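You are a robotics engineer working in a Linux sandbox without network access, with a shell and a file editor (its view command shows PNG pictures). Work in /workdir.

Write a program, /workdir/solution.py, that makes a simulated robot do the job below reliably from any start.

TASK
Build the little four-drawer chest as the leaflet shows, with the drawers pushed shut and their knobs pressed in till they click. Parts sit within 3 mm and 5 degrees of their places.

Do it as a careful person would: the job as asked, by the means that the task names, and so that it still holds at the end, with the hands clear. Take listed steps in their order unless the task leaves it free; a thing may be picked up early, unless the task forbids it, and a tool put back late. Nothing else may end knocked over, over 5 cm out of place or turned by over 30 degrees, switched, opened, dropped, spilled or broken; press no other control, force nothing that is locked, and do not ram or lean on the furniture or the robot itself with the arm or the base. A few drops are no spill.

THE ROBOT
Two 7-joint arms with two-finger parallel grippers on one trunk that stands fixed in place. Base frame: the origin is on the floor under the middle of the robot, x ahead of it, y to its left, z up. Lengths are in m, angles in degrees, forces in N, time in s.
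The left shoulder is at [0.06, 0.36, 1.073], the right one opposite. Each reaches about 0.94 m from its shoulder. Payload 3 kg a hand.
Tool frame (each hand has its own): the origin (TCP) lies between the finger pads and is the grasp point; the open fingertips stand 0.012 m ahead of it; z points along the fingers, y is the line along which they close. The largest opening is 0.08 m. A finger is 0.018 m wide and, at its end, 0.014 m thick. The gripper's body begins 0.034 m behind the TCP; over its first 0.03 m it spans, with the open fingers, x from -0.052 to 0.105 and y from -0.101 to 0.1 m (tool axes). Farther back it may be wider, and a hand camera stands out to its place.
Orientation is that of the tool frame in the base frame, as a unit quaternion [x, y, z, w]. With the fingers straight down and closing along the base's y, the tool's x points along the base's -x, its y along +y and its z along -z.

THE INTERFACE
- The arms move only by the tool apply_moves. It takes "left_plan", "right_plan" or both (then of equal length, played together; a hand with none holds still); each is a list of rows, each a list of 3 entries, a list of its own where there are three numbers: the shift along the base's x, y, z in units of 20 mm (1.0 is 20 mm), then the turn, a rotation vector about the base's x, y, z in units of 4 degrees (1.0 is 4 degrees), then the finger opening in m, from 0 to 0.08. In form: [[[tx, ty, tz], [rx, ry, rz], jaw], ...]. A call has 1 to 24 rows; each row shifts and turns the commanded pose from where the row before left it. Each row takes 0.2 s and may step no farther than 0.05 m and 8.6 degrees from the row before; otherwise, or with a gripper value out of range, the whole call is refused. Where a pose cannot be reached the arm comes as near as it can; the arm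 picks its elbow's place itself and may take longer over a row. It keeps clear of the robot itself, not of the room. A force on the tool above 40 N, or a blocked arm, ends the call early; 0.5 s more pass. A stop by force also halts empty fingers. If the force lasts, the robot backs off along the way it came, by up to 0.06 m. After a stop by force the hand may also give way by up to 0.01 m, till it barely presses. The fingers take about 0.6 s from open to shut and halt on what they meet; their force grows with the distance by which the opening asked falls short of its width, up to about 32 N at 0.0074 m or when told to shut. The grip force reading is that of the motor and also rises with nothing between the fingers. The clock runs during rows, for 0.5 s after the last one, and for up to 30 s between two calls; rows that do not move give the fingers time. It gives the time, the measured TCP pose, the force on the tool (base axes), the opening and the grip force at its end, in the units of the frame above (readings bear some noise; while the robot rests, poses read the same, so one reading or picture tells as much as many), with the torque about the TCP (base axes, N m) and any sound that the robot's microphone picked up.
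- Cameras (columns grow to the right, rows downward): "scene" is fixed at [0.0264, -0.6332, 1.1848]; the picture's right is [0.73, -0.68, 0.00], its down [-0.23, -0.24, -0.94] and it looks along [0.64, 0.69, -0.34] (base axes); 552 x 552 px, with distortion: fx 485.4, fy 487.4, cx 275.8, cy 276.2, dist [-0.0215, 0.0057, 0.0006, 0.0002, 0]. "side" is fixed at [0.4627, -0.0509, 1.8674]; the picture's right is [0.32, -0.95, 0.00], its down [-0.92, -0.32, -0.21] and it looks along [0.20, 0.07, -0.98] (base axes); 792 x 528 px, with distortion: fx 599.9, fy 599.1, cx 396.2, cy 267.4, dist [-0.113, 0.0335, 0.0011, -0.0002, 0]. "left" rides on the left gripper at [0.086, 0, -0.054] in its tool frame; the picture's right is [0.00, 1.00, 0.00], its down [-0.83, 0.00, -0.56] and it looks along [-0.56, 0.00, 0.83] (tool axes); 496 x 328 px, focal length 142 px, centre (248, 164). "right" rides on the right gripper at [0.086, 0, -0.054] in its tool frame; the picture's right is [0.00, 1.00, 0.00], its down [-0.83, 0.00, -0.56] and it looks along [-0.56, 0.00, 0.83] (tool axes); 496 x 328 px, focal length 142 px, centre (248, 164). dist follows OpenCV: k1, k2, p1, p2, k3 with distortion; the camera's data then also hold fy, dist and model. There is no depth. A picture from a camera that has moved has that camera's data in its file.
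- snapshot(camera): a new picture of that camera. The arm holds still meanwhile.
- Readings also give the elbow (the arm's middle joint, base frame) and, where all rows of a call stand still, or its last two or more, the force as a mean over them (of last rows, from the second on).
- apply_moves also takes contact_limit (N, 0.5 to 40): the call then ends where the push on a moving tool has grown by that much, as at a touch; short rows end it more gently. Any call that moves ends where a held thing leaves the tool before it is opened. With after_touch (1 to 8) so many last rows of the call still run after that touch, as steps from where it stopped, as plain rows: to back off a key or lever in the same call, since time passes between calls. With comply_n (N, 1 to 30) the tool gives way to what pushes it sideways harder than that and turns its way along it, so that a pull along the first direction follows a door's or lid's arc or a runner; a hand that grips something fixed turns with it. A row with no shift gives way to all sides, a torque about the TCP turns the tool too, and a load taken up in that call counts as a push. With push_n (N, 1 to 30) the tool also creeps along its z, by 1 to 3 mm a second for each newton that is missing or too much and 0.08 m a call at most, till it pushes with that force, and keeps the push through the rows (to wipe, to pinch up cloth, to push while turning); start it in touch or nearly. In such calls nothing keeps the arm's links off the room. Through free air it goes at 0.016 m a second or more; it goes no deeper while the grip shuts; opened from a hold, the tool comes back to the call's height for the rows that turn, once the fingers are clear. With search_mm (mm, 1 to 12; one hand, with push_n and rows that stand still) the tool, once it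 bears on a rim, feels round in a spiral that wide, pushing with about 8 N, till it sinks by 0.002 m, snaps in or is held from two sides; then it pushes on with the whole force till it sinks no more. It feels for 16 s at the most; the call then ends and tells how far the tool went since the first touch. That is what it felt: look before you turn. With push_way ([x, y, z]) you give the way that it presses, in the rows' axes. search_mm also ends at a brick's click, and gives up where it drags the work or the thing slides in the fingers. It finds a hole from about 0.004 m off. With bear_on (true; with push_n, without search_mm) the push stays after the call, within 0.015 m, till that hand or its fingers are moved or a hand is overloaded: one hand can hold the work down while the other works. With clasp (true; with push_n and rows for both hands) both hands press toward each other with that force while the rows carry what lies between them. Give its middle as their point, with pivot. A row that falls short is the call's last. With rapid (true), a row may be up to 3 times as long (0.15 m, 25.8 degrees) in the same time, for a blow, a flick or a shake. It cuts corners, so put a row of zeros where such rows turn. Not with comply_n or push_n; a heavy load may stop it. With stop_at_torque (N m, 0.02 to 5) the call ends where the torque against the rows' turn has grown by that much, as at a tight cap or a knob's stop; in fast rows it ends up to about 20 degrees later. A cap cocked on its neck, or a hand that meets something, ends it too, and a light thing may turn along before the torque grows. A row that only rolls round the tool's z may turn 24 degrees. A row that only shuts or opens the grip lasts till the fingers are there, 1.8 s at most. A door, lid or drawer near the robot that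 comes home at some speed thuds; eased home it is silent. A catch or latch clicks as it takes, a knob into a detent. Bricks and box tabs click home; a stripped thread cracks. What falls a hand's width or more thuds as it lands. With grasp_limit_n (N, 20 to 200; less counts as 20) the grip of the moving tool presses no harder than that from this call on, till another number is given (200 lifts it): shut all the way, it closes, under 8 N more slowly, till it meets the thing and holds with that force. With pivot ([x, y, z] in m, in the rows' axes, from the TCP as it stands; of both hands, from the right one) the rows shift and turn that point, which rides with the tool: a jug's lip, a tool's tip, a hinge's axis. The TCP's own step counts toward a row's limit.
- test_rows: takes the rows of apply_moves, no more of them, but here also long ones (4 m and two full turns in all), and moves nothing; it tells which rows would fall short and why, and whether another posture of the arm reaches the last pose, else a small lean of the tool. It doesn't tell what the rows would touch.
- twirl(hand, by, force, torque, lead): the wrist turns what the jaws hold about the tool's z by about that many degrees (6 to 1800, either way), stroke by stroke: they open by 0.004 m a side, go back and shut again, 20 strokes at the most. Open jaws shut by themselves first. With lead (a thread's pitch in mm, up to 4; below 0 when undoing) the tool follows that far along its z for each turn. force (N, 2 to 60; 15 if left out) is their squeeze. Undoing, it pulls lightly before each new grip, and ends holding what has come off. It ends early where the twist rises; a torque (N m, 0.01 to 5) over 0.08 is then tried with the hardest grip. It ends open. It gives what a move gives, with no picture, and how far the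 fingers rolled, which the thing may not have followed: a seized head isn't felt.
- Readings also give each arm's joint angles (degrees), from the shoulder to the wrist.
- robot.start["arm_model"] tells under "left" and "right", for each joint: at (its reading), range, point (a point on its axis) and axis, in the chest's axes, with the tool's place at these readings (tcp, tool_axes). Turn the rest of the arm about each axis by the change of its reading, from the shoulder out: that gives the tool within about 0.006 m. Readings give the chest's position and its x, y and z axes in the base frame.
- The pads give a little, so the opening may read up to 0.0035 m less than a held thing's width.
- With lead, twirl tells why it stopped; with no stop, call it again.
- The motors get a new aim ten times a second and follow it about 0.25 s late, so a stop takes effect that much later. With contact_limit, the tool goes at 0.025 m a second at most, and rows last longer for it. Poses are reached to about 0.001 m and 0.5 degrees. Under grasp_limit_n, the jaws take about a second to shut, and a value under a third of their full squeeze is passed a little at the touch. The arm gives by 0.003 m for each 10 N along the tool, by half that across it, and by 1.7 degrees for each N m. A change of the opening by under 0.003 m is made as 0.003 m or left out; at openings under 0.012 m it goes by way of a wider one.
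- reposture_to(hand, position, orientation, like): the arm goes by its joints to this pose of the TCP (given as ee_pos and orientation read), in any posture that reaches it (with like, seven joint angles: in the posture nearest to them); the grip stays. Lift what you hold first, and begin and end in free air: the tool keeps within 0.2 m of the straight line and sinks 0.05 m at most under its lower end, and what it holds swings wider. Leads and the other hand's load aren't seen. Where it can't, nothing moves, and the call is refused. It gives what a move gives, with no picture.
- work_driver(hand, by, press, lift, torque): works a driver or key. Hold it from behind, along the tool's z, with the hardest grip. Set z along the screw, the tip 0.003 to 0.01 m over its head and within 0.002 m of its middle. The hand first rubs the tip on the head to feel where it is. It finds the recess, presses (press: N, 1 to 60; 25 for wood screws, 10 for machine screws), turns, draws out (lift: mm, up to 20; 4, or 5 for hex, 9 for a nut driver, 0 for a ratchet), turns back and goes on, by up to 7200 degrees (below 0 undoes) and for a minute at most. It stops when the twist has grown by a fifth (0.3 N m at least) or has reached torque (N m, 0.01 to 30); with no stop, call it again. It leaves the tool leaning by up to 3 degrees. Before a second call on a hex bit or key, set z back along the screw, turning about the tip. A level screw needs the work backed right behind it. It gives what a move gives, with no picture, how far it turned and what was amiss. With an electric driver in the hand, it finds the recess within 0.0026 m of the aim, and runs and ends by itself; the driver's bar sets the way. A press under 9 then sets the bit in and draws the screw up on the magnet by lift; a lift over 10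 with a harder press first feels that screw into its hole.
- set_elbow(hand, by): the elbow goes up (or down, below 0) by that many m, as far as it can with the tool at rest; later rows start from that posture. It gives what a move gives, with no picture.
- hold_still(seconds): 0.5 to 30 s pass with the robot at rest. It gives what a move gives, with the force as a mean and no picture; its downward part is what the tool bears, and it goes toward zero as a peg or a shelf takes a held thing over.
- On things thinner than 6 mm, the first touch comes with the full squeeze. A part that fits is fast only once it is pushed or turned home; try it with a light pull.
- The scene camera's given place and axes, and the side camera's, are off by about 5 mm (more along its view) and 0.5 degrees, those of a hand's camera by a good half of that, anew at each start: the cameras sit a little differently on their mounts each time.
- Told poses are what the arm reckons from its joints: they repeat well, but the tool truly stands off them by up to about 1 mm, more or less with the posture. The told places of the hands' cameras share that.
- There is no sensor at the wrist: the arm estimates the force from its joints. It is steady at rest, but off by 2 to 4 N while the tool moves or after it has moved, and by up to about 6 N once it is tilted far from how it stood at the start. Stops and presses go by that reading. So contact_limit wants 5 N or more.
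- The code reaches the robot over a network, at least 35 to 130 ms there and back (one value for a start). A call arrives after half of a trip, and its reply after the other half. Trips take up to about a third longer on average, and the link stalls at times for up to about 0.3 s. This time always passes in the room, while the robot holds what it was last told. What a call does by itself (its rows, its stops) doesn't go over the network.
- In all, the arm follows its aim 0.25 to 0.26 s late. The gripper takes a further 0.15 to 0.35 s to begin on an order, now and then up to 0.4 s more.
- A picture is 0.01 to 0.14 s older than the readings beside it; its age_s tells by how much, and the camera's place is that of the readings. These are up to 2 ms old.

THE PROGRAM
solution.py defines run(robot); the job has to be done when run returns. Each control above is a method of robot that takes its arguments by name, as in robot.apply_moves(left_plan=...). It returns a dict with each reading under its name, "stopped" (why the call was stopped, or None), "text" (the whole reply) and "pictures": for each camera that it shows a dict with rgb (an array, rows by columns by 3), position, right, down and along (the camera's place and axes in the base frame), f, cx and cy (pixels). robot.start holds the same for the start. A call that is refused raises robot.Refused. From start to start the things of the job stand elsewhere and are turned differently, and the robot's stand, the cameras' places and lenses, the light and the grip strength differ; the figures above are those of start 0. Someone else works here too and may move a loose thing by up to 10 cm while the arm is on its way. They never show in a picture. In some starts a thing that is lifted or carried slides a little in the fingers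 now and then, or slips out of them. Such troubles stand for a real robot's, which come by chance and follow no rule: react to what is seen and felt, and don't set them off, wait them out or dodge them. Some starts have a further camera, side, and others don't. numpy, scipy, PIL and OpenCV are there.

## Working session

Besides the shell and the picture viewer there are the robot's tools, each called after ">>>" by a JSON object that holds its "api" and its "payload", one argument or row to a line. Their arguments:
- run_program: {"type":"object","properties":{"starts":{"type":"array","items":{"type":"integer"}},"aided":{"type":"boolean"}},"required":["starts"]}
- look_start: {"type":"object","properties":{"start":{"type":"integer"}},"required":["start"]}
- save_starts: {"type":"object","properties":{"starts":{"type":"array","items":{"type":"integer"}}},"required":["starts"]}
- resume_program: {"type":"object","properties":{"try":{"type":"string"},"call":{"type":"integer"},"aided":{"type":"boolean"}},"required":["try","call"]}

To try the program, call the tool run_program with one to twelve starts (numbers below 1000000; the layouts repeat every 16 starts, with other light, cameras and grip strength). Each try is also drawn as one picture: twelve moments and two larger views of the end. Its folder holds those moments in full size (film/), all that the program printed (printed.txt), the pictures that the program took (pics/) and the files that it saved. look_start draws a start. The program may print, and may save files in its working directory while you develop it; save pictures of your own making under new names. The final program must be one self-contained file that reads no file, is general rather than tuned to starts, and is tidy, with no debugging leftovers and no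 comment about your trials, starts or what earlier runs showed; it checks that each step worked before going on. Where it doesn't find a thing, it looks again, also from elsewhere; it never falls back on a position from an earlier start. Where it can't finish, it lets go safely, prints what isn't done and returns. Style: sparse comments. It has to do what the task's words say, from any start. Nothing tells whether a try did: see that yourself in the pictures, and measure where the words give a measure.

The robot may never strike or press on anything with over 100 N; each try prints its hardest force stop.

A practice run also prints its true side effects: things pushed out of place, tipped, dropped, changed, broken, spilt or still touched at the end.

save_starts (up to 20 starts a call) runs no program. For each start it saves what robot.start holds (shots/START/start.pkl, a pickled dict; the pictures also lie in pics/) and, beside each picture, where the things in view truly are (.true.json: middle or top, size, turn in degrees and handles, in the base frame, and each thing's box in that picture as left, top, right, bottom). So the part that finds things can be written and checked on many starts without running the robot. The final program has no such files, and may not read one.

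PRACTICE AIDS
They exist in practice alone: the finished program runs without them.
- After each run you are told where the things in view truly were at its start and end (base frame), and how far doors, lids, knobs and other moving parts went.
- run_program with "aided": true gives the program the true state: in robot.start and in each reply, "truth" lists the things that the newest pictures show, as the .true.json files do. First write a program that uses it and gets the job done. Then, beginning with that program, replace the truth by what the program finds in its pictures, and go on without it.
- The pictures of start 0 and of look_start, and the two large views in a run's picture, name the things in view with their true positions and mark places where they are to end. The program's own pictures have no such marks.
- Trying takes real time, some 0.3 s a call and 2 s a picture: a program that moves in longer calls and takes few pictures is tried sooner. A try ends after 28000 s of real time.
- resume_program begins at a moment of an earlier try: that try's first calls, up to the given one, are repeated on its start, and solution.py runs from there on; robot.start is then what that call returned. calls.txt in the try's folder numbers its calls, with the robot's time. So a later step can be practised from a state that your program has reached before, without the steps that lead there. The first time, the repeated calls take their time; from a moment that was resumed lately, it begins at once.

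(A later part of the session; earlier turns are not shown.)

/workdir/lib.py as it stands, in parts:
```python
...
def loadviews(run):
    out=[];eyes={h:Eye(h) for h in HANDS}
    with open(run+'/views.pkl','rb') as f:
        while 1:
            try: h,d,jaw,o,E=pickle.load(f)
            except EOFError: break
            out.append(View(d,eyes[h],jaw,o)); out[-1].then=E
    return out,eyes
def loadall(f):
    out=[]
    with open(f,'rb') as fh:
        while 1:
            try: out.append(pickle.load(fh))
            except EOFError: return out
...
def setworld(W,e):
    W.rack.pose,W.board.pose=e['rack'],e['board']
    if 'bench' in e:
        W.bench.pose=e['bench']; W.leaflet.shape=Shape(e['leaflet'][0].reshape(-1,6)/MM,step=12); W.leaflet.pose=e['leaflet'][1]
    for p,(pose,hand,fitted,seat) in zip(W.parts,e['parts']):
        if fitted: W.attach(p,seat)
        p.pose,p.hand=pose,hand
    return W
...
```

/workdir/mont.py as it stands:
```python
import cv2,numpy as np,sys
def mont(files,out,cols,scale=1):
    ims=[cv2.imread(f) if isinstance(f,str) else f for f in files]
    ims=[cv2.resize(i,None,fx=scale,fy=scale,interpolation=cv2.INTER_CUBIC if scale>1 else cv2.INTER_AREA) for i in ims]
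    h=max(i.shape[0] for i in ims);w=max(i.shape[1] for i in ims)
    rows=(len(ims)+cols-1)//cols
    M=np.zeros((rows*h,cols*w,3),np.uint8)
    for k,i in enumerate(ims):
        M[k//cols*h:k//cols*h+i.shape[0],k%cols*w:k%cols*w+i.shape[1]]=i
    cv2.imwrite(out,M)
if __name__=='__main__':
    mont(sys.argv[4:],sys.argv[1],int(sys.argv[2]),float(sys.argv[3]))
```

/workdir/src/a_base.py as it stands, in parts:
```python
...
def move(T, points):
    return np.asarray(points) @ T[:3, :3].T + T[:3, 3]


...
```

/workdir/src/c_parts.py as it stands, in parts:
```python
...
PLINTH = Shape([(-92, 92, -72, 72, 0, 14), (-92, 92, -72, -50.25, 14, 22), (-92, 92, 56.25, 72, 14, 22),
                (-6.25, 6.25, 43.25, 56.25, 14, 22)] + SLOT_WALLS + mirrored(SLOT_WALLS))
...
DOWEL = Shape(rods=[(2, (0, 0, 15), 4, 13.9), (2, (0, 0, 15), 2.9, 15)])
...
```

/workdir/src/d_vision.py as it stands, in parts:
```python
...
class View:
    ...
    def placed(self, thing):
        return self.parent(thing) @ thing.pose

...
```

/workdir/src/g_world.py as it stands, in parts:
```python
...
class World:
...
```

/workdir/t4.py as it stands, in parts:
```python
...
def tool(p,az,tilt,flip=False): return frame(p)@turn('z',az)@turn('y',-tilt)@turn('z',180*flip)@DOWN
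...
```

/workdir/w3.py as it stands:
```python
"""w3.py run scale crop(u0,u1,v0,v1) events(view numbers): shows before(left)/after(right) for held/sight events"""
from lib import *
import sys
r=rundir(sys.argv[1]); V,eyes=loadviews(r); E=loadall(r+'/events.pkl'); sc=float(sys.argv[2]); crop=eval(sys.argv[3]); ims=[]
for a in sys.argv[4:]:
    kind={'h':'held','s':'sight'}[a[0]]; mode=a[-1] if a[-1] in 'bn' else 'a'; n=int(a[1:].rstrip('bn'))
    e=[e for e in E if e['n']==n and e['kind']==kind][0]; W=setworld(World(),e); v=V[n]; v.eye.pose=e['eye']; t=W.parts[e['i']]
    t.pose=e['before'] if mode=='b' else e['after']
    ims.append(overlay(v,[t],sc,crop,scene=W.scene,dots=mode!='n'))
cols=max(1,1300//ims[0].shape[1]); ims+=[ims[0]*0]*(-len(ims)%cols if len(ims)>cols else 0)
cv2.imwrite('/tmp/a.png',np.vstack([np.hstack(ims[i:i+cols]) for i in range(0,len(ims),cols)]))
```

View /tmp/a.png

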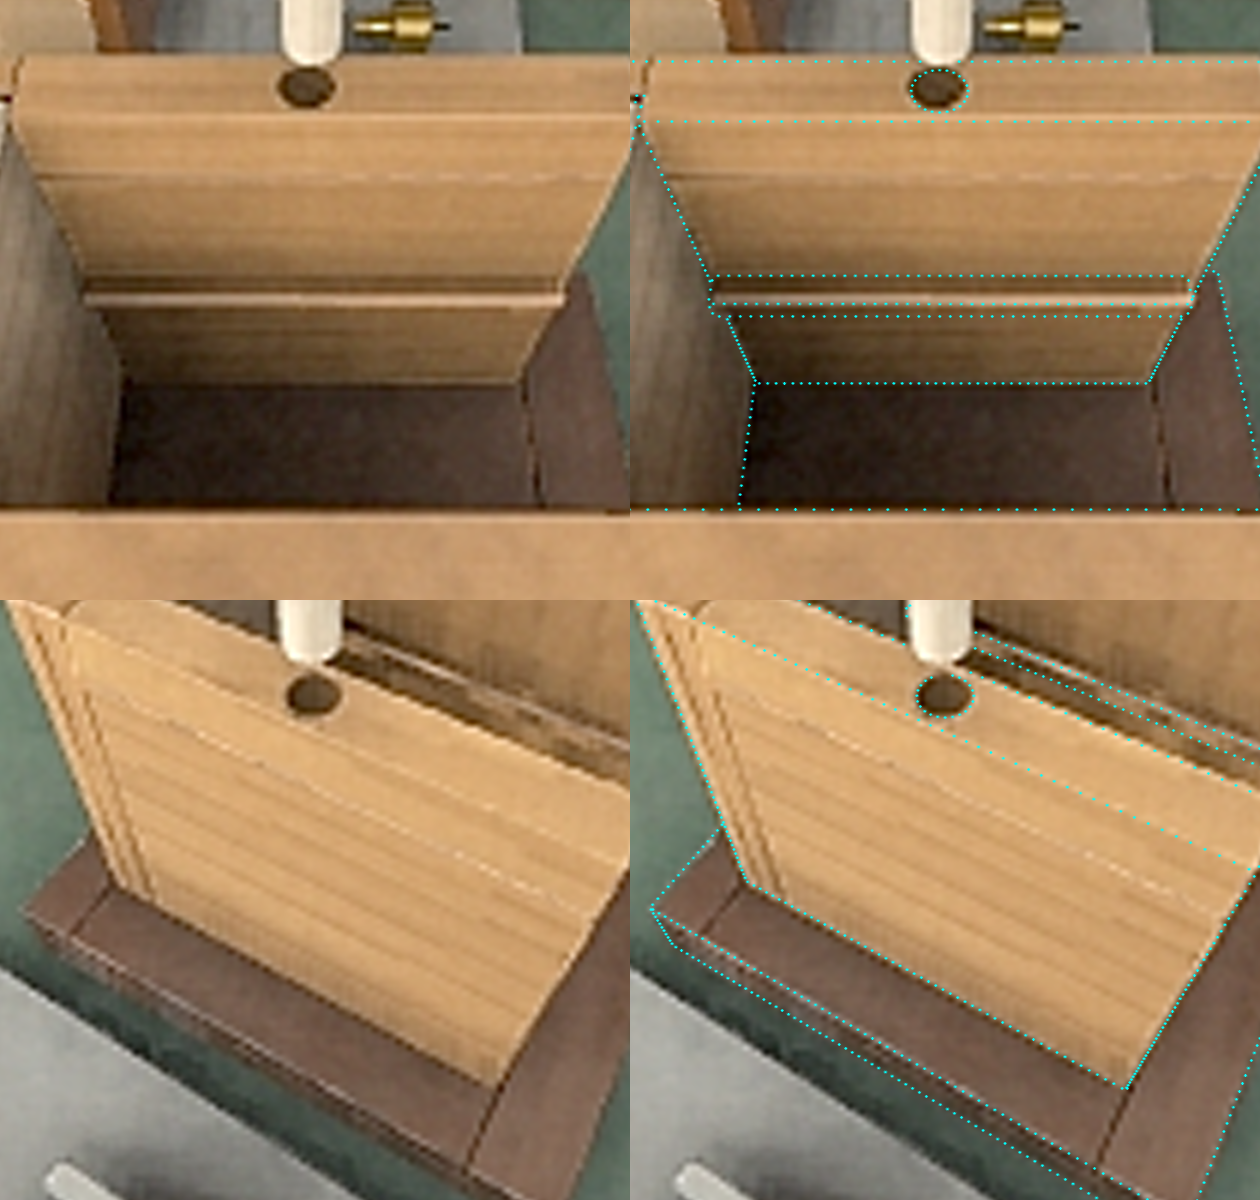

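```bash
cd /workdir && python3 w3.py 030_start17 5 "(215,280,100,215)" s85n s85 s86n s86 h88n h88 h83n h83 && cat > q2.py <<'E'
from lib import *
import sys
for r in sorted(glob.glob('runs/02[67]*')+glob.glob('runs/03*')):
    if not glob.glob(r+'/events.pkl'): continue
    ev=loadall(r+'/events.pkl'); V,eyes=loadviews(r); s=r[5:16]; last=None
    for k,e in enumerate(ev):
        if e['i'] in (5,6) and e['truth']:
            v=V[e['n']]; v.eye.pose=e['eye']; W=setworld(World(),e); p=W.parts[e['i']]; p.pose=e['after']
            c=move(v.placed(p),DOWEL.middle); ds=[np.array(t['centre'])-c for t in e['truth'] if t['name']=='dowel']
            if not ds: continue
            d=min(ds,key=np.linalg.norm); R=v.tool[:3,:3]
            nxt=ev[k+1] if k+1<len(ev) else None
            if e['kind']=='sight' and nxt and nxt['kind']=='held': s+=' | S%s z%.0f'%(np.round(d@R*1e3,1),c[2]*1e3-15); last='s'
            if e['kind']=='held' and last=='s':
                last=None; pl=[t for t in e['truth'] if t['name']=='chest plinth'][0]
                dp=np.array(pl['centre'])-move(nxt['after'],PLINTH.middle)
                s+=' H%s'%np.round((d-dp)@R*1e3,1)
    print(s)
E
python3 q2.py; sed -n 1,140p src/d_vision.py
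```

```text
026_start0 | S[ 1.3 -0.1 -1.5] z748 H[ 1.9  0.4 -0.8] | S[ 0.1  0.6 -0.9] z748 H[-0.1  0.5  0.8]
026_start12 | S[ 1.8 -0.1 -0.7] z740 H[ 155.4 -124.9  -56.4] | S[ 0.6  0.  -0.3] z740 H[-0.4  0.3  0.4] | S[ 0.6 -1.5 -0.1] z749 H[ 0.3 -0.7  0.3]
026_start2 | S[-0.3 -0.4 -0.6] z739 H[134.1 238.2 -48.4] | S[-0.4 -0.2 -0.7] z739 H[220.7  23.1  -8.7] | S[ 0.4  0.1 -0.6] z739 H[ 0.5  0.1 -0.5] | S[ 0.7  0.2 -0.8] z748 H[ 0.9  0.1 -0.6]
026_start7
027_start12 | S[ 1.5 -0.3  0. ] z741 H[  85.7 -175.7  -32.2] | S[1.7 0.2 0.4] z740 H[ 1.  -0.2  0.2] | S[ 0.4 -1.4  0.5] z750 H[ 1.2 -0.2  0.1]
027_start14 | S[ 0.7  0.2 -1.2] z739 H[209.9  74.4  -1.1] | S[ 0.5  0.8 -1.2] z739 H[180.5  61.6  -9.6] | S[ 1.6 -1.2 -1.2] z739 H[1.4 0.1 0.3] | S[ 1.4  0.1 -1.2] z748 H[ 0.7  0.8 -0.4]
027_start2 | S[ 0.9  0.3 -0.6] z740 H[134.1 238.5 -48.9] | S[-0.5 -0.2 -0.3] z740 H[218.8  22.7  -8. ] | S[ 0.6  0.6 -0.3] z740 H[-0.2 -0.5 -0.2] | S[ 0.3  0.8 -0.3] z749 H[ 0.4 -0.5  0.1]
027_start5 | S[ 0.1 -0.6 -0.5] z739 H[  43.9 -224.8   -8.9] | S[ 1.  -0.1 -0.5] z739 H[ 216.9 -156.9   -0.6] | S[ 0.7 -0.5 -0.4] z749 H[0.5 0.2 0.9] | S[ 1.2  0.  -0.4] z740 H[ 1.7 -0.7  1.1]
027_start7 | S[ 0.3 -0.2  0.2] z740 H[ 36.  231.4  -0. ] | S[-0.3 -0.4  0.5] z749 H[-0.1  0.5  0.4] | S[0.2 0.5 0.2] z740 H[-0.9 -0.6  0. ]
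027_start9 | S[ 0.6 -1.2 -0.2] z740 H[ 188.1 -112.9    1. ] | S[ 0.6 -0.4 -0.2] z740 H[-0.2  0.   0.8] | S[ 0.4  0.6 -0.1] z749 H[ 0.2  0.3 -0.2]
030_start17 | S[ 2.2 -1.3 -1.6] z738 H[197.6 -16.6  -0.5] | S[ 2.4 -1.1 -1.6] z738 H[ 0.9  0.4 -0.4] | S[ 4.8 -1.  -1.6] z747 H[ 4.7 -0.1 -0.3]
030_start19 | S[ 0.2  0.3 -0.5] z740 H[149.  231.9 -54.4] | S[ 0.3  0.5 -0.6] z748 H[ 0.4 -0.1  0.7] | S[-0.2 -0.4 -0.5] z739 H[1.  0.1 0.1]
030_start20 | S[-0.8  0.1 -0.2] z740 H[ 165.  -152.5    1.2] | S[-0.3  0.1 -0.2] z740 H[-0.1  0.6  0.9] | S[ 0.8 -0.2 -0.2] z749 H[-0.1 -0.4 -0.3]
030_start22 | S[-0.5  0.  -0.8] z739 H[-0.  -0.6  0.9] | S[-0.  -0.3 -0.8] z748 H[ 0.9 -0.2  0. ]
030_start24 | S[-0.1  0.7 -0.5] z739 H[ 190.9 -148.7   -0. ] | S[-0.4 -0.1 -0.6] z739 H[0.1 0.6 0.7] | S[ 1.3  0.2 -1.6] z749 H[-0.5  0.5  0.2]
030_start26 | S[ 1.6 -1.2 -1.9] z739 H[187.   29.7 -67.7] | S[ 1.3 -2.  -1.4] z748 H[ 0.4 -1.  -0.7] | S[ 1.1 -2.1 -1.4] z739 H[ 1.  -0.9  0.5]

# ---------------------------------------------------------------- vision

MOUNT = frame((0.086, 0, -0.054), np.array([[0, 1, 0], [-0.8269, 0, -0.5624], [-0.5624, 0, 0.8269]]).T)
BODY_ROW = 268
FINGER_LINES = [((10.6, 2, 7.9), (10.6, 13, 7.9)), ((10.6, 8, -3.7), (10.6, 8, 5.9)),
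                ((10.6, 13.1, -3.7), (10.6, 13.4, 5.9)), ((10.8, 16.6, -9.7), (11.7, 23.5, -22.2)),
                ((7.6, 8, -5.7), (-5.4, 8, -5.7)), ((-8.4, 3, -5.7), (-8.4, 8, -5.7))]


class Thing:
    """A part and its pose: in the base frame, or in the tool frame of the hand that holds it."""

    def __init__(self, name, shape, pose=None, hand=None):
        self.name, self.shape, self.pose, self.hand = name, shape, pose, hand
        self.match, self.count = 0.0, 0


class Eye:
    """A hand's camera; its mount is refined from what it sees."""

    def __init__(self, hand):
        self.hand, self.pose = hand, MOUNT.copy()


class View:
    def __init__(self, picture, eye, jaw, other_tool=None):
        self.eye, self.jaw = eye, jaw
        self.rgb = np.asarray(picture["rgb"], np.float32)
        self.rgb = self.rgb * (100 / max(self.rgb[:BODY_ROW].mean(), 20)) ** 0.5
        axes = np.array([picture[k] for k in ("right", "down", "along")]).T
        self.tool = frame(picture["position"], Rotation.from_matrix(axes).as_matrix()) @ inv(MOUNT)
        self.tools = {hand: self.tool if hand == eye.hand else other_tool for hand in HANDS}
        self.f, self.centre = picture["f"], np.array([picture["cx"], picture["cy"]]) - 0.5
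        j = jaw / 2 / MM
        finger = [(-10.5, 10.5, j, j + 16, -12, 13), (-12, 12, j + 2, j + 29, -60, -9)]
        self.fingers = np.array(finger + [(a, b, -d, -c, e, f) for a, b, c, d, e, f in finger]).reshape(-1, 3, 2) * MM

    @property
    def camera(self):
        return self.tool @ self.eye.pose

    def edge_map(self):
        return cv2.GaussianBlur(edge_map(self.rgb), (0, 0), 0.7)

    def parent(self, thing):
        return self.tools[thing.hand] if thing.hand else np.eye(4)

    def placed(self, thing):
        return self.parent(thing) @ thing.pose

    def project(self, points):
        c = move(inv(self.camera), points)
        return c[..., :2] / np.maximum(c[..., 2:], 1e-3) * self.f + self.centre

    def onto_level(self, pixels, z):
        pixels = np.atleast_2d(pixels)
        rays = np.c_[(pixels - self.centre) / self.f, np.ones(len(pixels))] @ self.camera[:3, :3].T
        origin = self.camera[:3, 3]
        return origin + rays * (z - origin[2]) / np.minimum(rays[:, 2:], -1e-3)

    def sees(self, points, things=(), border=4):
        u, v = self.project(points).T
        seen = (u > border) & (u < self.rgb.shape[1] - 1 - border) & (v > border) & (v < BODY_ROW)
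        origin = self.camera[:3, 3]
        seen[seen] = ~boxes_hide(self.fingers, self.eye.pose[:3, 3], move(inv(self.tool), points[seen]))
        for thing in things:
            if thing.pose is None or not seen.any():
                continue
            back = inv(self.placed(thing))
            eye, local = move(back, origin), move(back, points[seen])
            bounds = np.c_[thing.shape.low, thing.shape.high][None]
            hidden = boxes_hide(bounds, eye, local)
            if hidden.any():
                hidden[hidden] = thing.shape.hides(eye, local[hidden])
                seen[seen] = ~hidden
        return seen

    def sample(self, pixels, image=None):
        pixels = pixels.astype(np.float32)
        return cv2.remap(self.rgb if image is None else image, pixels[..., 0], pixels[..., 1], cv2.INTER_CUBIC,
                         borderMode=cv2.BORDER_REPLICATE)

    def edges(self, thing, scene=(), crowd=2.0):
        """The visible edge samples of a thing: own points, pixels, pixel normals, line numbers and axes (3: none)."""
        T = self.placed(thing)
        points, tangents, outward, line = thing.shape.outline(move(inv(T), self.camera[:3, 3]))
        keep = self.sees(move(T, points + 1e-4 * outward), [thing] + [s for s in scene if s is not thing])
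        points, tangents, line = points[keep], tangents[keep], line[keep]
        pixels = self.project(move(T, points))
        step = self.project(move(T, points + MM * tangents)) - pixels
        normals = unit(step)[:, ::-1] * [1, -1]
        keep = np.linalg.norm(step, axis=1) > 0.1
        if crowd and len(pixels) > 1:
            i, j = cKDTree(pixels).query_pairs(crowd + 1.5, output_type="ndarray").T
            gap = np.abs(((pixels[i] - pixels[j]) * normals[i]).sum(1))
            clash = (line[i] != line[j]) & (gap < crowd) & (np.abs((normals[i] * normals[j]).sum(1)) > 0.9)
            keep[i[clash]] = keep[j[clash]] = False
        way = np.where(np.abs(tangents).max(1) > 0.999, np.abs(tangents).argmax(1), 3)
        return points[keep], pixels[keep], normals[keep], line[keep], way[keep]

    def find_edges(self, pixels, normals, line, reach):
        """For each sample, the offset along its normal to the likeliest picture edge, and that edge's strength."""
        offsets = np.arange(-np.ceil(reach) - 1.5, np.ceil(reach) + 1.6, 0.5)
        grid = pixels[:, None] + offsets[None, :, None] * normals[:, None]
        along = normals[:, None, ::-1] * [1, -1]
        profile = sum(self.sample(grid + s * along) for s in (-1, 0, 1)) / 3
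        slope = (profile[:, 2:] - profile[:, :-2]) / (0.5 + profile.mean((1, 2), keepdims=True) / 200)
        total, count = slope.copy(), np.ones(len(slope))
        for k in (1, 2):
            same = (line[k:] == line[:-k]) & (np.linalg.norm(pixels[k:] - pixels[:-k], axis=1) < 7)
            for here, there in ((slice(k, None), slice(None, -k)), (slice(None, -k), slice(k, None))):
                total[here] += slope[there] * same[:, None, None]
                count[here] += same
        size = np.linalg.norm(total, axis=2) / count[:, None]
        before, peak, after = size[:, :-2], size[:, 1:-1], size[:, 2:]
        offsets = offsets[2:-2]
        merit = np.where((peak > before) & (peak >= after), peak ** 0.7 * np.exp(-(offsets / reach) ** 2), 0)
        rows, best = np.arange(len(size)), merit.argmax(1)
        a, b, c = before[rows, best], peak[rows, best], after[rows, best]
        offset = offsets[best] + np.clip(0.25 * (c - a) / np.maximum(2 * b - a - c, 1e-6), -0.25, 0.25)
        return offset, np.where(merit[rows, best] > 0, b, 0)


def edge_map(image):
    """Edges as vectors: their length is the strength, up to 1, their angle twice that of the gradient."""
    soft = cv2.GaussianBlur(image, (0, 0), 0.6)
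    gx, gy = (cv2.Sobel(soft, -1, dx, 1 - dx, scale=1 / 8) for dx in (1, 0))
    size = np.sqrt((gx * gx + gy * gy).sum(2)) + 1e-6
    scale = size * (size + 7 + soft.mean(2) / 14)
    return np.dstack([(gx * gx - gy * gy).sum(2), 2 * (gx * gy).sum(2)]) / scale[..., None]


def doubled(normals):
    return np.c_[normals[:, 0] ** 2 - normals[:, 1] ** 2, 2 * normals[:, 0] * normals[:, 1]]


def sigmas(x, y, z, rx, ry, rz, axes=np.eye(3)):
    """How unsure a pose is, in mm and degrees along and about the axes; as a matrix that makes steps of unit noise."""
```

View /tmp/a.png

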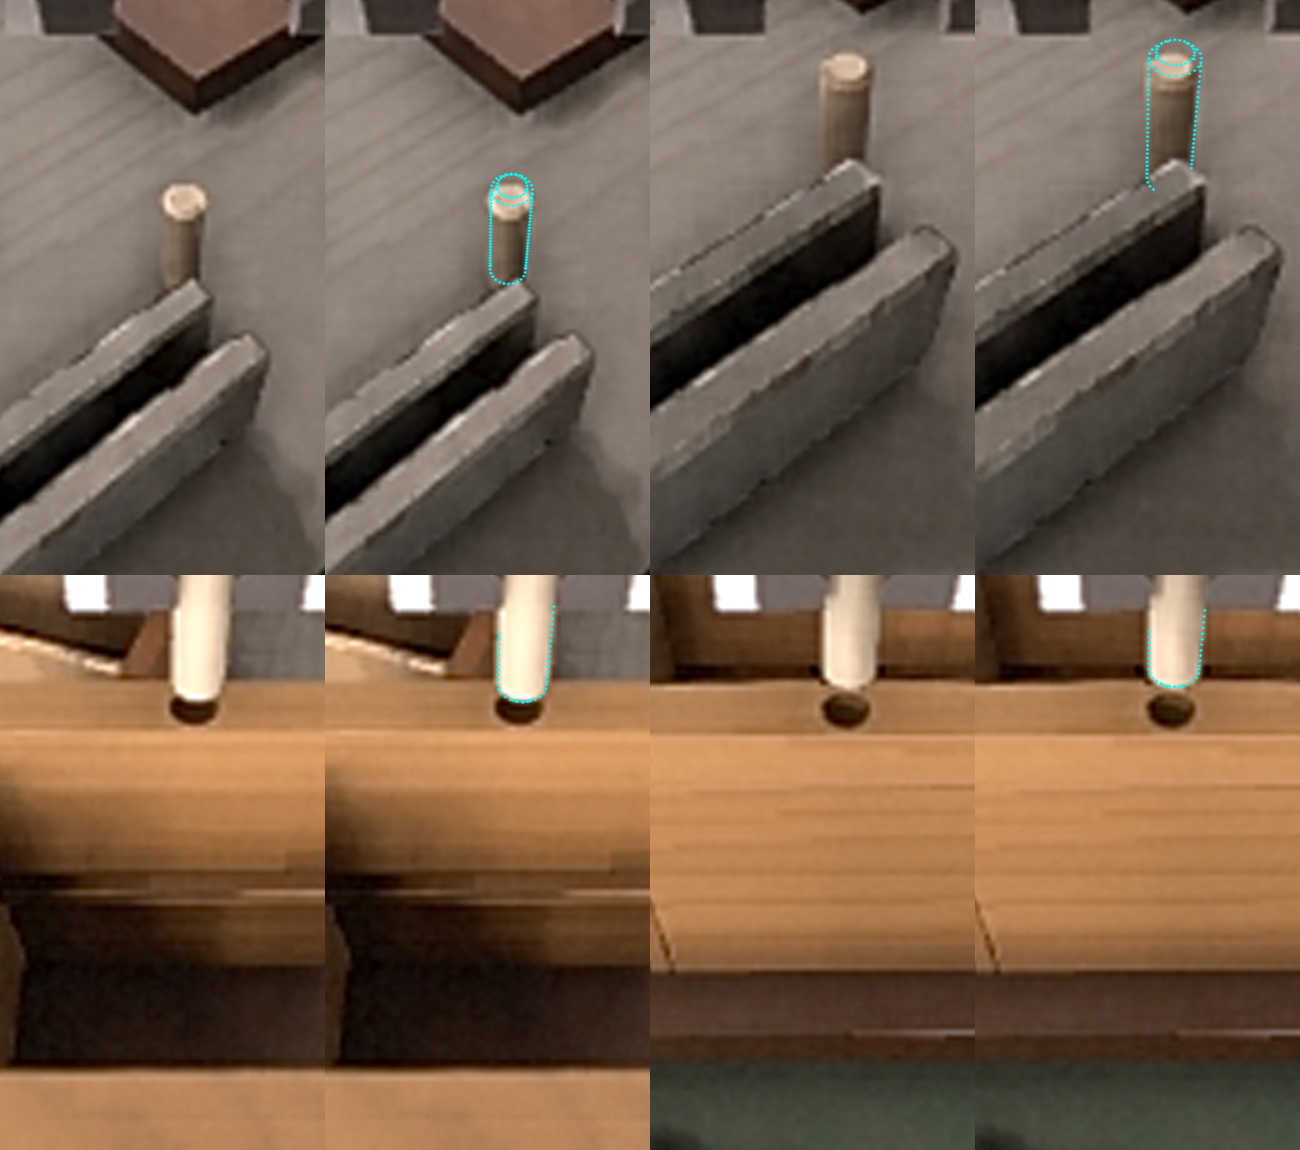

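```bash
cd /workdir && grep -n "^# #\|TROUBLE" runs/030_start24*/trace.txt | head -30 | tr '\n' ' '; echo; python3 tv.py 030_start24 738 800 | head -60; sed -n 140,260p src/d_vision.py
```

```text
1:# # find_bench 6:# # survey 60:# TROUBLE the dowel was not found 114:# TROUBLE the dowel was not found 166:# # bring_plinth 205:# # fit_panel 231:# # fit_panel 240:# TROUBLE the right side panel slipped out of the fingers 267:# # fit_panel 294:# # fit_panel 317:# # fit_dowel 354:# # fit_dowel 414:# TROUBLE the dowel is not in its seat 453:# TROUBLE the dowel was not found 490:# TROUBLE the dowel was not found 529:# TROUBLE the dowel was not found 566:# TROUBLE the dowel was not found 602:# TROUBLE the dowel was not found 639:# TROUBLE the dowel was not found 
#H v136 back m0.97 off [-0.7 0 0.2] r[0 0.3 -0] T[0.6 1 -0.5]
#S v136 plinth m0.95 [728.1 67.2 739.9] r[-87.5] T[-0.1 0.8 0.1]
#H v137 back m0.97 off [-0.7 0 0.3] r[-0 0.3 -0] T[0.5 0.8 0.4]
#S v137 plinth m0.93 [728.3 67.3 739.7] r[-87.5] T[-0.3 0.7 0.3]
742.4 l n2 {cl: 6} [773.3 102.8 948] r[179.6 0.1 92.4] F[-0.4 0.6 1.4] w060 
744.0 l n5 {cl: 6} [773.1 102.9 923.1] r[179.8 0.1 92.4] F[-0.2 0.4 0.4] w060 
747.8 l n16 {cl: 12} [773.8 102.7 849] r[179.6 0.3 92.3] F[-1.4 1 6.6] w060 
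749.0 l n3 {p: 12} [774.1 102.7 849] r[179.5 0.2 92.3] F[-3.2 1.1 11.5] w060 
#S v138 plinth m0.85 [727.8 67 739.4] r[-87.5] T[0.2 1 0.6]
# # fit_dowel
#S v139 dowel m0.88 [628.6 -108.9 739.3] r[0] T[0.4 -0.1 0.7]
#S v140 dowel m0.83 [628.6 -108.9 739.4] r[0] T[0.4 -0.1 0.6]
761.0 l n5 {cl: 6} [628.2 -109.2 770.5] r[179.7 -0.1 -179.9] F[-1 0.6 3.2] w251 
#H v141 dowel m0.85 off [0.5 -0.1 0.1] r[0] T[1 0.6 0.1]
#S v141 plinth m0.91 [727.7 67.6 739.2] r[-87.6] T[0.3 0.4 0.8]
#H v142 dowel m0.87 off [0.5 -0 0.1] r[0] T[0.9 0.8 0.7]
#S v142 plinth m0.91 [727.7 67.3 739.2] r[-87.6] T[0.3 0.7 0.8]
773.0 l n2 {cl: 6} [724.4 135.3 891] r[179.8 0.1 92.4] F[-1.2 0.7 2.7] w069 
774.5 l n5 {cl: 6} [725.1 134.4 881.7] r[179.8 0 92.4] F[-1.3 0.4 0.2] w069 TOUCH5
775.9 l n3 {cl: 12} [724.9 134.4 879.1] r[179.8 0 92.4] F[-0.7 0.2 -0.9] w069 TOUCH3
777.1 l n3 {p: 12} [725.3 134.1 878.2] r[179.6 0.3 92.4] F[-3.2 0.8 11.9] w069 
782.8 l n1 [725.2 134.5 911.6] r[-179.7 0.2 92.4] F[-0.8 0.4 0.3] w000 
784.7 l n6 {cl: 6} [725.3 133.7 890.1] r[-179.7 0.2 92.4] F[-0.3 0 1.5] w000 TOUCH6
786.3 l n5 {p: 12} [726 133.5 889.8] r[-180 0.3 92.4] F[-1.8 -0.1 12.4] w000 
788.0 l n1 [724.6 133.9 895.2] r[-179.7 -0 92.4] F[0.1 0.2 0.9] w000 
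789.1 l n3 {cl: 6} [724.2 134.2 890.1] r[-179.7 -0 92.4] F[-0.5 0.2 3.2] w000 TOUCH3
790.7 l n5 {p: 20} [724.7 133.1 889.4] r[179.9 0.1 92.4] F[-6.9 0.7 19.1] w000 
792.2 l n1 [724.7 134.4 890.7] r[179.9 0.1 92.4] F[-1.3 -0.3 2.4] w000 
793.3 l n2 {cl: 6} [724.7 134.2 889.8] r[179.9 0.1 92.4] F[-0.6 0 2.5] w000 TOUCH2
797.8 l n20 {p: 30} [725.1 132.2 886.3] r[179.4 0.3 92.3] F[-7.5 1.5 30] w000 
#S v143 plinth m0.87 [728.4 67.1 739.1] r[-87.7] T[0.6 0.9 0.9]
# # fit_dowel
    """How unsure a pose is, in mm and degrees along and about the axes; as a matrix that makes steps of unit noise."""
    return linalg.block_diag(axes, axes) * np.maximum(np.r_[np.array([x, y, z]) * MM, np.radians([rx, ry, rz])], 1e-6)


ON_BENCH = sigmas(20, 20, 0, 0, 0, 10)


def fit(views, free, scene=(), reaches=(3, 2, 1.2)):
    """Refines the poses of the things and eyes in free ({item: sigmas of its first guess}) from the views' edges."""
    items = list(free)
    things = [t for t in items if isinstance(t, Thing)]
    scene = list(dict.fromkeys(things + list(scene)))
    first = [item.pose.copy() for item in items]
    prior = linalg.block_diag(*(np.linalg.inv(free[item]).T @ np.linalg.inv(free[item]) for item in items))
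    for reach in reaches:
        found = []
        for view, thing in itertools.product(views, things):
            points, pixels, normals, line, way = view.edges(thing, scene)
            if len(points):
                offset, strength = view.find_edges(pixels, normals, line, reach)
                spacing = np.linalg.norm(np.gradient(pixels, axis=0), axis=1) if len(pixels) > 1 else 1
                weight = np.clip((strength - 3) / 15, 0, 1) * np.clip(spacing / 3, 0.1, 1)
                weight /= 1 + 0.13 * np.bincount(line, weight)[line]  # the samples of a line share part of their error
                target, worth = pixels + offset[:, None] * normals, np.bincount(line)[line] ** -0.5
                found.append((view, thing, points, target, normals, weight, strength, way, worth))
        for scale in (reach * 0.6, reach * 0.4, reach * 0.3):
            H = prior.copy()
            g = prior @ np.concatenate([between(T, item.pose) for T, item in zip(first, items)])
            for view, thing, points, target, normals, weight, *_ in found:
                error, blocks = edge_errors(view, thing, points, target, normals)
                J = np.hstack([blocks.get(item, np.zeros((len(error), 6))) for item in items])
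                w = weight / (1 + (error / scale) ** 2) ** 2 / 0.7 ** 2
                H += J.T @ (J * w[:, None])
                g += J.T @ (w * error)
            for item, step in zip(items, np.linalg.solve(H, -g).reshape(-1, 6)):
                item.pose = nudged(item.pose, step)
    for thing in things:
        grade(thing, [f for f in found if f[1] is thing])


def grade(thing, found):
    """Sets a thing's match: the share of its edges that show, with most weight on the way they show least in."""
    thing.match, thing.count = 0.0, sum(len(f[2]) for f in found)
    if found:
        hits = np.concatenate([(np.abs(edge_errors(*f[:5])[0]) < 0.7) & (f[6] > 6) for f in found])
        ways, worth = (np.concatenate([f[i] for f in found]) for i in (7, 8))
        shown, whole = np.bincount(ways, hits * worth), np.bincount(ways, worth)
        telling = whole > 0.08 * whole.sum()
        thing.match = float(2 * shown.sum() / whole.sum() + (shown[telling] / whole[telling]).min()) / 3


def edge_errors(view, thing, points, target, normals):
    T, camera = view.placed(thing), view.camera
    world = move(T, points)
    c = move(inv(camera), world)
    ray = c[:, :2] / c[:, 2:]
    error = ((ray * view.f + view.centre - target) * normals).sum(1)
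    slope = (np.c_[normals, -(normals * ray).sum(1)] * view.f / c[:, 2:]) @ camera[:3, :3].T
    R, Q = view.parent(thing)[:3, :3], view.tool[:3, :3]
    return error, {thing: np.c_[slope @ R, np.cross(world - T[:3, 3], slope) @ R],
                   view.eye: -np.c_[slope @ Q, np.cross(world - camera[:3, 3], slope) @ Q]}


def guesses(views, thing, spread, scene=(), count=3, tries=3000):
    """The few distinct poses within spread of the thing's own whose edges fall best on those of the views."""
    steps = np.random.default_rng(0).uniform(-1, 1, (tries, 6)) @ spread.T
    steps[0] = 0
    turns, score = Rotation.from_rotvec(steps[:, 3:]).as_matrix() @ thing.pose[:3, :3], np.zeros(tries)
    for view in views:
        points, _, normals, line, _ = view.edges(thing, scene, crowd=0)
        if len(points):
            worth = np.cumsum(np.bincount(line)[line] ** -0.5)
            some = np.searchsorted(worth, np.linspace(0, worth[-1], 150))
            placed = points[some] @ turns.transpose(0, 2, 1) + (thing.pose[:3, 3] + steps[:, :3])[:, None]
            found = view.sample(view.project(move(view.parent(thing), placed)), view.edge_map)
            score += (found * doubled(normals[some])).sum((1, 2)) * worth[-1]
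    size, best = thing.shape.radius, []
    while len(best) < count and score.max() > -np.inf:
        best.append(steps[score.argmax()])
        score[np.linalg.norm((steps - best[-1]) * [1, 1, 1, size, size, size], axis=1) < 3 * MM] = -np.inf
    return [nudged(thing.pose, step) for step in best]


def best_fit(views, thing, poses, spread, scene=()):
    """Fits the thing from each of the poses and keeps the outcome that matches best."""
    outcomes = []
    for thing.pose in poses:
        fit(views, {thing: spread}, scene)
        outcomes.append((thing.match, thing.count, thing.pose))
    thing.match, thing.count, thing.pose = max(outcomes, key=lambda o: o[0] * o[1] / (o[1] + 10))
    return thing.match


def locate(views, thing, spread, scene=(), count=3):
    return best_fit(views, thing, guesses(views, thing, spread, scene, count), spread / 2, scene)


def refine(view, thing, near, spreads, scene):
    """Fits the thing where it is thought to be; a pose within one of the spreads has to match clearly better."""
    before = thing.pose
    outcomes = [(best_fit([view], thing, [before], near, scene), 0, thing.pose)]
    for spread in spreads:
        if max(match for match, *_ in outcomes) < 0.85:
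            thing.pose = before
            starts = guesses([view], thing, spread, scene)
            outcomes.append((best_fit([view], thing, starts, near, scene), 0.05 + 0.05 * len(outcomes), thing.pose))
    thing.match, _, thing.pose = max(outcomes, key=lambda o: o[0] - o[1])
    return thing.match


def calibrate_on_fingers(view):
    """Sets the camera's place on its hand from where the fingertips show in the picture."""
    wires = [np.add(line, (0, view.jaw / 2 / MM, 0)) * (1, side, 1) for line in FINGER_LINES for side in (-1, 1)]
    fingers, bare = Thing("fingers", Shape(wires=wires), np.eye(4), view.eye.hand), copy.copy(view)
    bare.fingers = view.fingers[:0]
    starts = guesses([bare], fingers, sigmas(9, 9, 9, 0, 0, 0), tries=8000)
    if best_fit([bare], fingers, starts, sigmas(3, 3, 3, 0, 0, 0)) > 0.4:
        view.eye.pose = inv(fingers.pose) @ view.eye.pose
    return fingers.match
```

```bash
cd /workdir && python3 tv.py 030_start24 803 890 | head -70; python3 tv.py 030_start24 0 560 | grep -v "^[0-9]" | head; cat runs/030_start24*/printed.txt | head -20
```

```text
#S v144 dowel m0.94 [774.2 181.6 748.3] r[-1.6] T[-3.2 -5.6 0.7]
#S v145 dowel m0.89 [769.8 174.6 748.3] r[-14.5] T[1.2 1.4 0.7]
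807.3 l n5 [780.4 190.3 800.6] r[179.9 36 52.1] F[1.2 0.6 0.6] w239 left hand out of reach, approached as far as the arm can: row 3 (row 3: the arm is
808.1 l n1 [779.3 190.5 800.3] r[179.9 36 51.6] F[0.5 0.6 0.7] w239 left hand out of reach, approached as far as the arm can: row 1 (row 1: the arm is
#S v146 dowel m1.00 [769.6 174.5 748.5] r[-14.5] T[1.4 1.5 0.5]
810.0 l n6 {cl: 6} [769.8 173.7 779.6] r[179.9 36 51.6] F[-0.3 0.7 1.7] w239 
#H v147 dowel m0.77 off [0.3 0.5 -0.2] r[-0] T[1.1 1 0.7]
#S v147 plinth m0.68 [728.5 67.2 739.4] r[-87.8] T[0.5 0.8 0.6]
#H v148 dowel m0.77 off [0.3 0.5 0.7] r[0] T[1 0.8 0.2]
#S v148 plinth m0.64 [728.5 67.2 739.4] r[-87.8] T[0.5 0.8 0.6]
822.7 l n2 {cl: 6} [731.6 -0.2 890.2] r[-180 36.1 152.7] F[-0.3 -0.2 2.3] w071 
824.1 l n5 {cl: 6} [732.2 -0.7 884.4] r[-179.9 36.1 152.7] F[-0.2 -0.3 1.2] w071 TOUCH4
825.3 l n3 {p: 9} [732.2 -0.4 884.3] r[-179.8 36.4 152.8] F[-2 0.2 8.4] w071 
826.1 l n1 [732.2 -0.4 884.3] r[180 36 152.6] F[-0.4 -0.1 2.8] w071 
826.9 l n1 {cl: 6} [729.8 0.6 885] r[-180 35.9 152.6] F[1.5 -0.7 -1] w071 
828.1 l n4 {cl: 6} [730.8 0.3 884.2] r[179.9 35.9 152.6] F[-0.2 -0.3 0.3] w071 TOUCH3
829.3 l n3 {p: 9} [730.9 0.4 883.9] r[179.9 36.4 152.7] F[-0.3 -0.8 9.4] w071 
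830.1 l n1 [730.5 0.6 884] r[179.7 36.3 152.6] F[2.2 -0.8 4] w071 
830.9 l n1 {cl: 6} [731.2 -1.6 884.3] r[179.7 35.9 152.5] F[-0.6 0.6 -0.4] w071 
832.0 l n3 {cl: 6} [732.1 -1.4 884] r[179.7 36 152.5] F[-0.9 -0.3 0] w071 TOUCH3
833.2 l n3 {p: 9} [732 -2.5 883.9] r[179.8 36.2 152.7] F[-3.3 0.3 8.5] w071 
833.9 l n1 [732 -1.6 884.1] r[179.9 36.3 152.7] F[-2.5 -0.2 3.9] w071 
834.7 l n1 {cl: 6} [731.9 0.8 884] r[180 36.2 152.7] F[-0.9 -1.4 0.7] w071 
835.9 l n3 {cl: 6} [731.7 0.8 883.8] r[179.8 36.2 152.7] F[0.2 -0.7 -0.3] w071 TOUCH3
837.0 l n3 {p: 9} [731.7 0.2 883.6] r[-180 36.5 152.7] F[-1.8 -1.2 8.6] w071 
837.8 l n1 [731.9 0.7 883.7] r[-179.9 36.4 152.7] F[-1.7 -1.3 3.3] w071 
838.6 l n1 {cl: 6} [730.5 -0.8 884] r[179.8 36.2 152.7] F[1.5 -0.8 -0.8] w071 
839.7 l n3 {cl: 6} [731.3 -1.5 883.6] r[179.9 36.3 152.7] F[1 -1 0] w071 TOUCH3
841.1 l n3 {p: 9} [731.2 -1.3 883.4] r[179.7 36.4 152.1] F[1 -0.3 10.2] w071 
841.8 l n1 [731.4 -1.3 883.4] r[179.7 36.1 152.1] F[1.3 -0.2 4.6] w071 
842.6 l n1 {cl: 6} [728.9 1.2 884.3] r[179.7 36.1 152.1] F[5.1 -1.9 1.8] w071 
843.8 l n3 {cl: 6} [728.6 1.5 883] r[179.6 36.5 152.1] F[3.2 -0.5 0.9] w071 TOUCH3
844.9 l n3 {p: 9} [729.4 1.2 882.5] r[179.4 36.3 151.9] F[3.3 -0.8 8.1] w071 
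845.7 l n1 [729.1 1.4 882.7] r[179.5 36.2 152] F[3.8 -1.1 3.5] w071 
846.7 l n2 {cl: 6} [732.2 -1.9 883.5] r[179.5 35.8 152] F[-1.1 1.2 0.9] w071 
847.8 l n3 {cl: 6} [733 -2.2 883.4] r[179.6 35.8 152.2] F[0.1 0.3 -0.1] w071 TOUCH3
848.9 l n3 {p: 9} [732.3 -2.8 882.8] r[179.6 36.2 152] F[-3.4 0.6 8.8] w071 
849.7 l n1 [732.3 -2.5 882.8] r[179.6 36.1 152] F[-1.2 0.6 4] w071 
850.7 l n2 {cl: 6} [727.8 2.1 883.5] r[179.5 36.1 152] F[2.8 -1.5 -1.2] w071 
852.0 l n3 {cl: 6} [728.8 2.1 882.4] r[179.5 36.1 152] F[2.3 -0.4 0.1] w071 TOUCH3
853.1 l n3 {p: 9} [729 1.7 882] r[179.5 36.4 152] F[2.8 0.2 8.7] w071 
854.3 l n3 {cl: 12} [729.1 1.2 877] r[179.6 36.8 152.1] F[1.2 -0.8 19.5] w071 
855.7 l n3 {p: 12} [729.2 1.4 876.9] r[179.4 36.5 152] F[1.7 -0.8 12.5] w071 
861.4 l n1 [731.1 -0.3 909] r[-179.9 35.8 152.3] F[-0.9 0.6 0.4] w000 
862.9 l n5 {cl: 6} [732.4 -0.6 886.2] r[-179.8 36 152.5] F[1.5 -0.8 4.1] w000 
# TROUBLE the dowel is not in its seat
875.0 r n23 [733.6 -1.1 899.5] r[-179.9 9.8 121.5] F[0.1 -0.6 0.7] w800 
876.3 l set_e n0 {hand: left, by: 0.25} [410.1 369 1089.3] r[179.7 0.1 -178.5] F[-0.9 0.4 0.7] w000 left hand out of reach, approached as far as the a
# # find_bench
# # survey
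# test l n3 left hand would fall short: row 1 (row 1: the arm is stretched; short by 0.071 m and 0.0 degrees; another post
# test l n4 left hand would fall short: row 1 (row 1: the arm is stretched; short by 0.071 m and 0.0 degrees; another post
# test l n4 left hand would fall short: row 1 (row 1: the arm is stretched; short by 0.071 m and 0.0 degrees; another post
# test l n4 left hand would fall short: row 1 (row 1: the arm is stretched; short by 0.071 m and 0.0 degrees; another post
# test l n3 left hand would fall short: row 1 (row 1: the arm is stretched; short by 0.061 m and 0.0 degrees; another post
# test l n4 left hand would fall short: row 1 (row 1: the arm is stretched; short by 0.061 m and 0.0 degrees; another post
# test l n4 left hand would fall short: row 1 (row 1: the arm is stretched; short by 0.061 m and 0.0 degrees; another post
# test l n4 left hand would fall short: row 1 (row 1: the arm is stretched; short by 0.061 m and 0.0 degrees; another post
_be16 trouble: the dowel was not found
trouble: the dowel was not found
ey555 g_p612 pan646 trouble: the right side panel slipped out of the fingers
pan693 pan724 pan753 dow800 trouble: the dowel is not in its seat
trouble: the dowel was not found
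trouble: the dowel was not found
trouble: the dowel was not found
trouble: the dowel was not found
trouble: the dowel was not found
trouble: the dowel was not found
Not finished: the dowel was not found - not fitted: dowel, top, drawer, drawer, drawer, drawer, knob, knob, knob, knob
```

```bash
cd /workdir && cat w2.py; cat src/d_visionb.py
```

```text
"""dowel detection on recorded surveys"""
from lib import *
import sys,time
def load(r):
    r=rundir(r); V,eyes=loadviews(r); EE=loadall(r+'/events.pkl'); E=EE[0]
    for h in eyes: eyes[h].pose=[v for v in V if v.eye.hand==h][-1].then
    W=setworld(World(),E); W.bench.pose=find_mat(V[:4],W.rack.pose[2,3])
    ds=[]
    for e in EE:
        if any(p[2] for p in e['parts'][5:7]) and len(ds)>=2: break
        for t in e['truth'] or []:
            if t['name']=='dowel' and t['centre'][2]<0.77 and t['centre'][2]>0.75 and all(np.linalg.norm(np.array(t['centre'])-d)>0.01 for d in ds) and len(ds)<2: ds.append(np.array(t['centre']))
    for d in W.dowels: d.pose=None
    return W,V[4:min(15,E['n'])],ds
if __name__=='__main__':
  for r in sys.argv[1:]:
    W,V,ds=load(r); t=time.time(); out=[]
    for T,s in W.dowel_spots(V,W.dowels[0])[:14]:
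        d=W.dowels[0]; W.choose(V,d,[T],sigmas(4,4,0,0,0,0),0); e=min(np.linalg.norm(d.pose[:2,3]-x[:2]) for x in ds)
        out.append('%s%.0f/%.0f'%('*' if e<0.004 else '',s*1000,d.match*100)); d.pose=None
    print(r,len(ds),' '.join(out),'%.1fs'%(time.time()-t))


# ---------------------------------------------------------------- searching the bench

class Chart:
    """Views laid onto level planes over a stretch (x0, x1, y0, y1) of a frame."""

    def __init__(self, views, origin, stretch, cell=2 * MM, scene=()):
        self.views, self.origin, self.cell, self.scene = views, origin, cell, scene
        self.corner = np.array([stretch[0], stretch[2]])
        self.size = (int((stretch[1] - stretch[0]) / cell) // 4 * 4, int((stretch[3] - stretch[2]) / cell) // 4 * 4)
        self.layers = {}

    def points(self, cells, z):
        cells = np.reshape(cells, (-1, 2))
        return move(self.origin, np.c_[self.corner + cells * self.cell, np.full(len(cells), z)])

    def laid(self, view, z, image=None):
        """The view's picture on the plane, and per cell a weight that grows with its sharpness."""
        c = move(inv(view.camera), self.points([(0, 1), (1, 0), (0, 0)], z))
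        lens = np.array([[view.f, 0, view.centre[0]], [0, view.f, view.centre[1]], [0, 0, 1]])
        picture = cv2.warpPerspective(view.rgb if image is None else image, lens @ (c - [c[2], c[2], 0 * c[2]]).T,
                                      self.size[::-1], flags=cv2.INTER_LINEAR | cv2.WARP_INVERSE_MAP)
        coarse = np.mgrid[1.5:self.size[0]:4, 1.5:self.size[1]:4].transpose(1, 2, 0)
        points = self.points(coarse, z)
        ray = view.camera[:3, 3] - points
        weight = view.sees(points, self.scene, 8) * (np.maximum(ray[:, 2], 0) / (ray ** 2).sum(1)) ** 3
        return picture, cv2.resize(weight.reshape(coarse.shape[:2]).astype(np.float32), self.size[::-1])

    def blend(self, z, feature, floor=10.0):
        total = count = 0
        for view in self.views:
            picture, weight = self.laid(view, z)
            total, count = total + feature(picture) * weight[..., None], count + weight[..., None]
        return total / (count + floor)

    def spectrum(self, z):
        level = int(round(z / (2 * MM)))
        if level not in self.layers:
            edges = cv2.GaussianBlur(self.blend(level * 2 * MM, edge_map), (0, 0), 0.7)
            self.layers[level] = fft.fft2(-edges[..., 0] + 1j * edges[..., 1], self.padded)
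        return self.layers[level]

    @property
    def padded(self):
        return tuple(fft.next_fast_len(n + 60) for n in self.size)

    def scan(self, shape, rest, yaws, count):
        """The best places (score, pose) for a shape that lies as rest tells, by its upper edges."""
        eye = move(inv(rest), UP * 10)
        points, tangents, outward, _ = shape.outline(eye)
        keep = ~shape.hides(eye, points + 2e-4 * outward) & (np.abs(tangents @ rest[2, :3]) < 0.5)
        keep &= outward @ rest[2, :3] > -0.1
        points, normals = move(rest, points[keep]), tangents[keep] @ rest[:2, :3].T
        bins = np.round((points[:, 2] - points[:, 2].max()) / (7 * MM))
        groups = [bins == b for b in np.unique(bins) if (bins == b).mean() > 0.12]
        spots, angles = points[:, 0] + 1j * points[:, 1], -(normals[:, 0] + 1j * normals[:, 1]) ** 2
        best, best_yaw = np.full(self.size, -1.0), np.zeros(self.size)
        for yaw in yaws:
            spin, product = np.exp(1j * np.radians(yaw)), 0
            for group in groups:
                cells, stamp = spots[group] * spin / self.cell, np.zeros(self.padded, np.complex64)
                np.add.at(stamp, (np.round(cells.real).astype(int), np.round(cells.imag).astype(int)),
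                          angles[group] * spin ** 2)
                product = product + self.spectrum(np.median(points[group, 2])) * fft.fft2(stamp).conj()
            score = fft.ifft2(product).real[:self.size[0], :self.size[1]] / sum(g.sum() for g in groups)
            best_yaw[score > best] = yaw
            best = np.maximum(best, score)
        return [(best[i, j], frame(self.points((i, j), 0)[0], self.origin[:3, :3]) @ turn("z", best_yaw[i, j]) @ rest)
                for i, j in peaks(best, 9, count)]


def peaks(score, width, count):
    cells = np.argwhere((score == ndimage.maximum_filter(score, width)) & (score > 0))
    return cells[np.argsort(-score[tuple(cells.T)])[:count]]


def greenness(rgb):
    r, g, b = np.log(cv2.GaussianBlur(rgb, (0, 0), 0.8) + 5).transpose(2, 0, 1)
    signs = [(2 * g - r - b - 0.1) / 0.12, (g - r + 0.04) / 0.06, (g - b) / 0.04, (g - 3.6) / 0.3]
    return np.clip(np.min(signs, 0), 0, 1)[..., None]


def paleness(rgb):
    r, _, b = np.log(cv2.GaussianBlur(rgb, (0, 0), 1) + 15).transpose(2, 0, 1)
    disc = cv2.getStructuringElement(cv2.MORPH_ELLIPSE, (9, 9))
    warmer, lighter = (cv2.morphologyEx(x, cv2.MORPH_TOPHAT, disc) for x in (r - b, r))
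    return (np.clip(warmer + 0.25 * lighter, 0, 0.25) * np.clip((0.75 - r + b) / 0.2, 0, 1))[..., None]


def brassiness(rgb):
    r, g, b = np.log(cv2.GaussianBlur(rgb, (0, 0), 1) + 15).transpose(2, 0, 1)
    return (np.clip(2 * g - r - b - 0.05, 0, 0.25) * np.clip((r - g) / 0.04, 0, 1))[..., None]


def find_mat(views, z):
    """The frame at the middle of the mat's front edge, x pointing into the bench; None if no mat shows."""
    chart = Chart(views, np.eye(4), (-0.1, 1.3, -1.1, 1.1), 5 * MM)
    green = ndimage.binary_opening(chart.blend(z, greenness, 0.3)[..., 0] > 0.5)
    labels, _ = ndimage.label(ndimage.binary_dilation(green, iterations=5))
    sizes = np.bincount(labels[green], minlength=1)
    if sizes.max() * chart.cell ** 2 < 0.01:
        return None
    points = chart.points(np.argwhere(green & (labels == sizes.argmax())), z)
    bearing, options = np.degrees(np.arctan2(*points.mean(0)[1::-1])), []
    for yaw in bearing + np.arange(-40, 40.1, 0.5):
        x, y, _ = move(turn("z", -yaw), points).T
        front = np.percentile(x, 0.3)
        middle = np.percentile(y, [1, 99]).mean()
        options.append((np.exp((front - np.maximum(x, front)) / 0.02).sum(), turn("z", yaw) @ frame((front, middle, z))))
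    return max(options, key=lambda o: o[0])[1]


def bench_height(views, mat):
    """The level at which the views agree best on the mat's outline."""
    chart = Chart(views, mat, (-0.2, 0.5, -0.4, 0.4), 4 * MM)
    outlines = [greenness(view.rgb)[..., 0] for view in views]
    levels, scores = np.arange(-0.15, 0.15, 4 * MM), []
    for z in levels:
        laid = [chart.laid(view, z, outline) for view, outline in zip(views, outlines)]
        maps = np.array([(g - cv2.GaussianBlur(g, (0, 0), 2)) * (w > 1) for g, w in laid])
        scores.append((maps.sum(0) ** 2).sum() / ((maps ** 2).sum() + 1e-6))
    return mat[2, 3] + levels[np.argmax(scores)]
```

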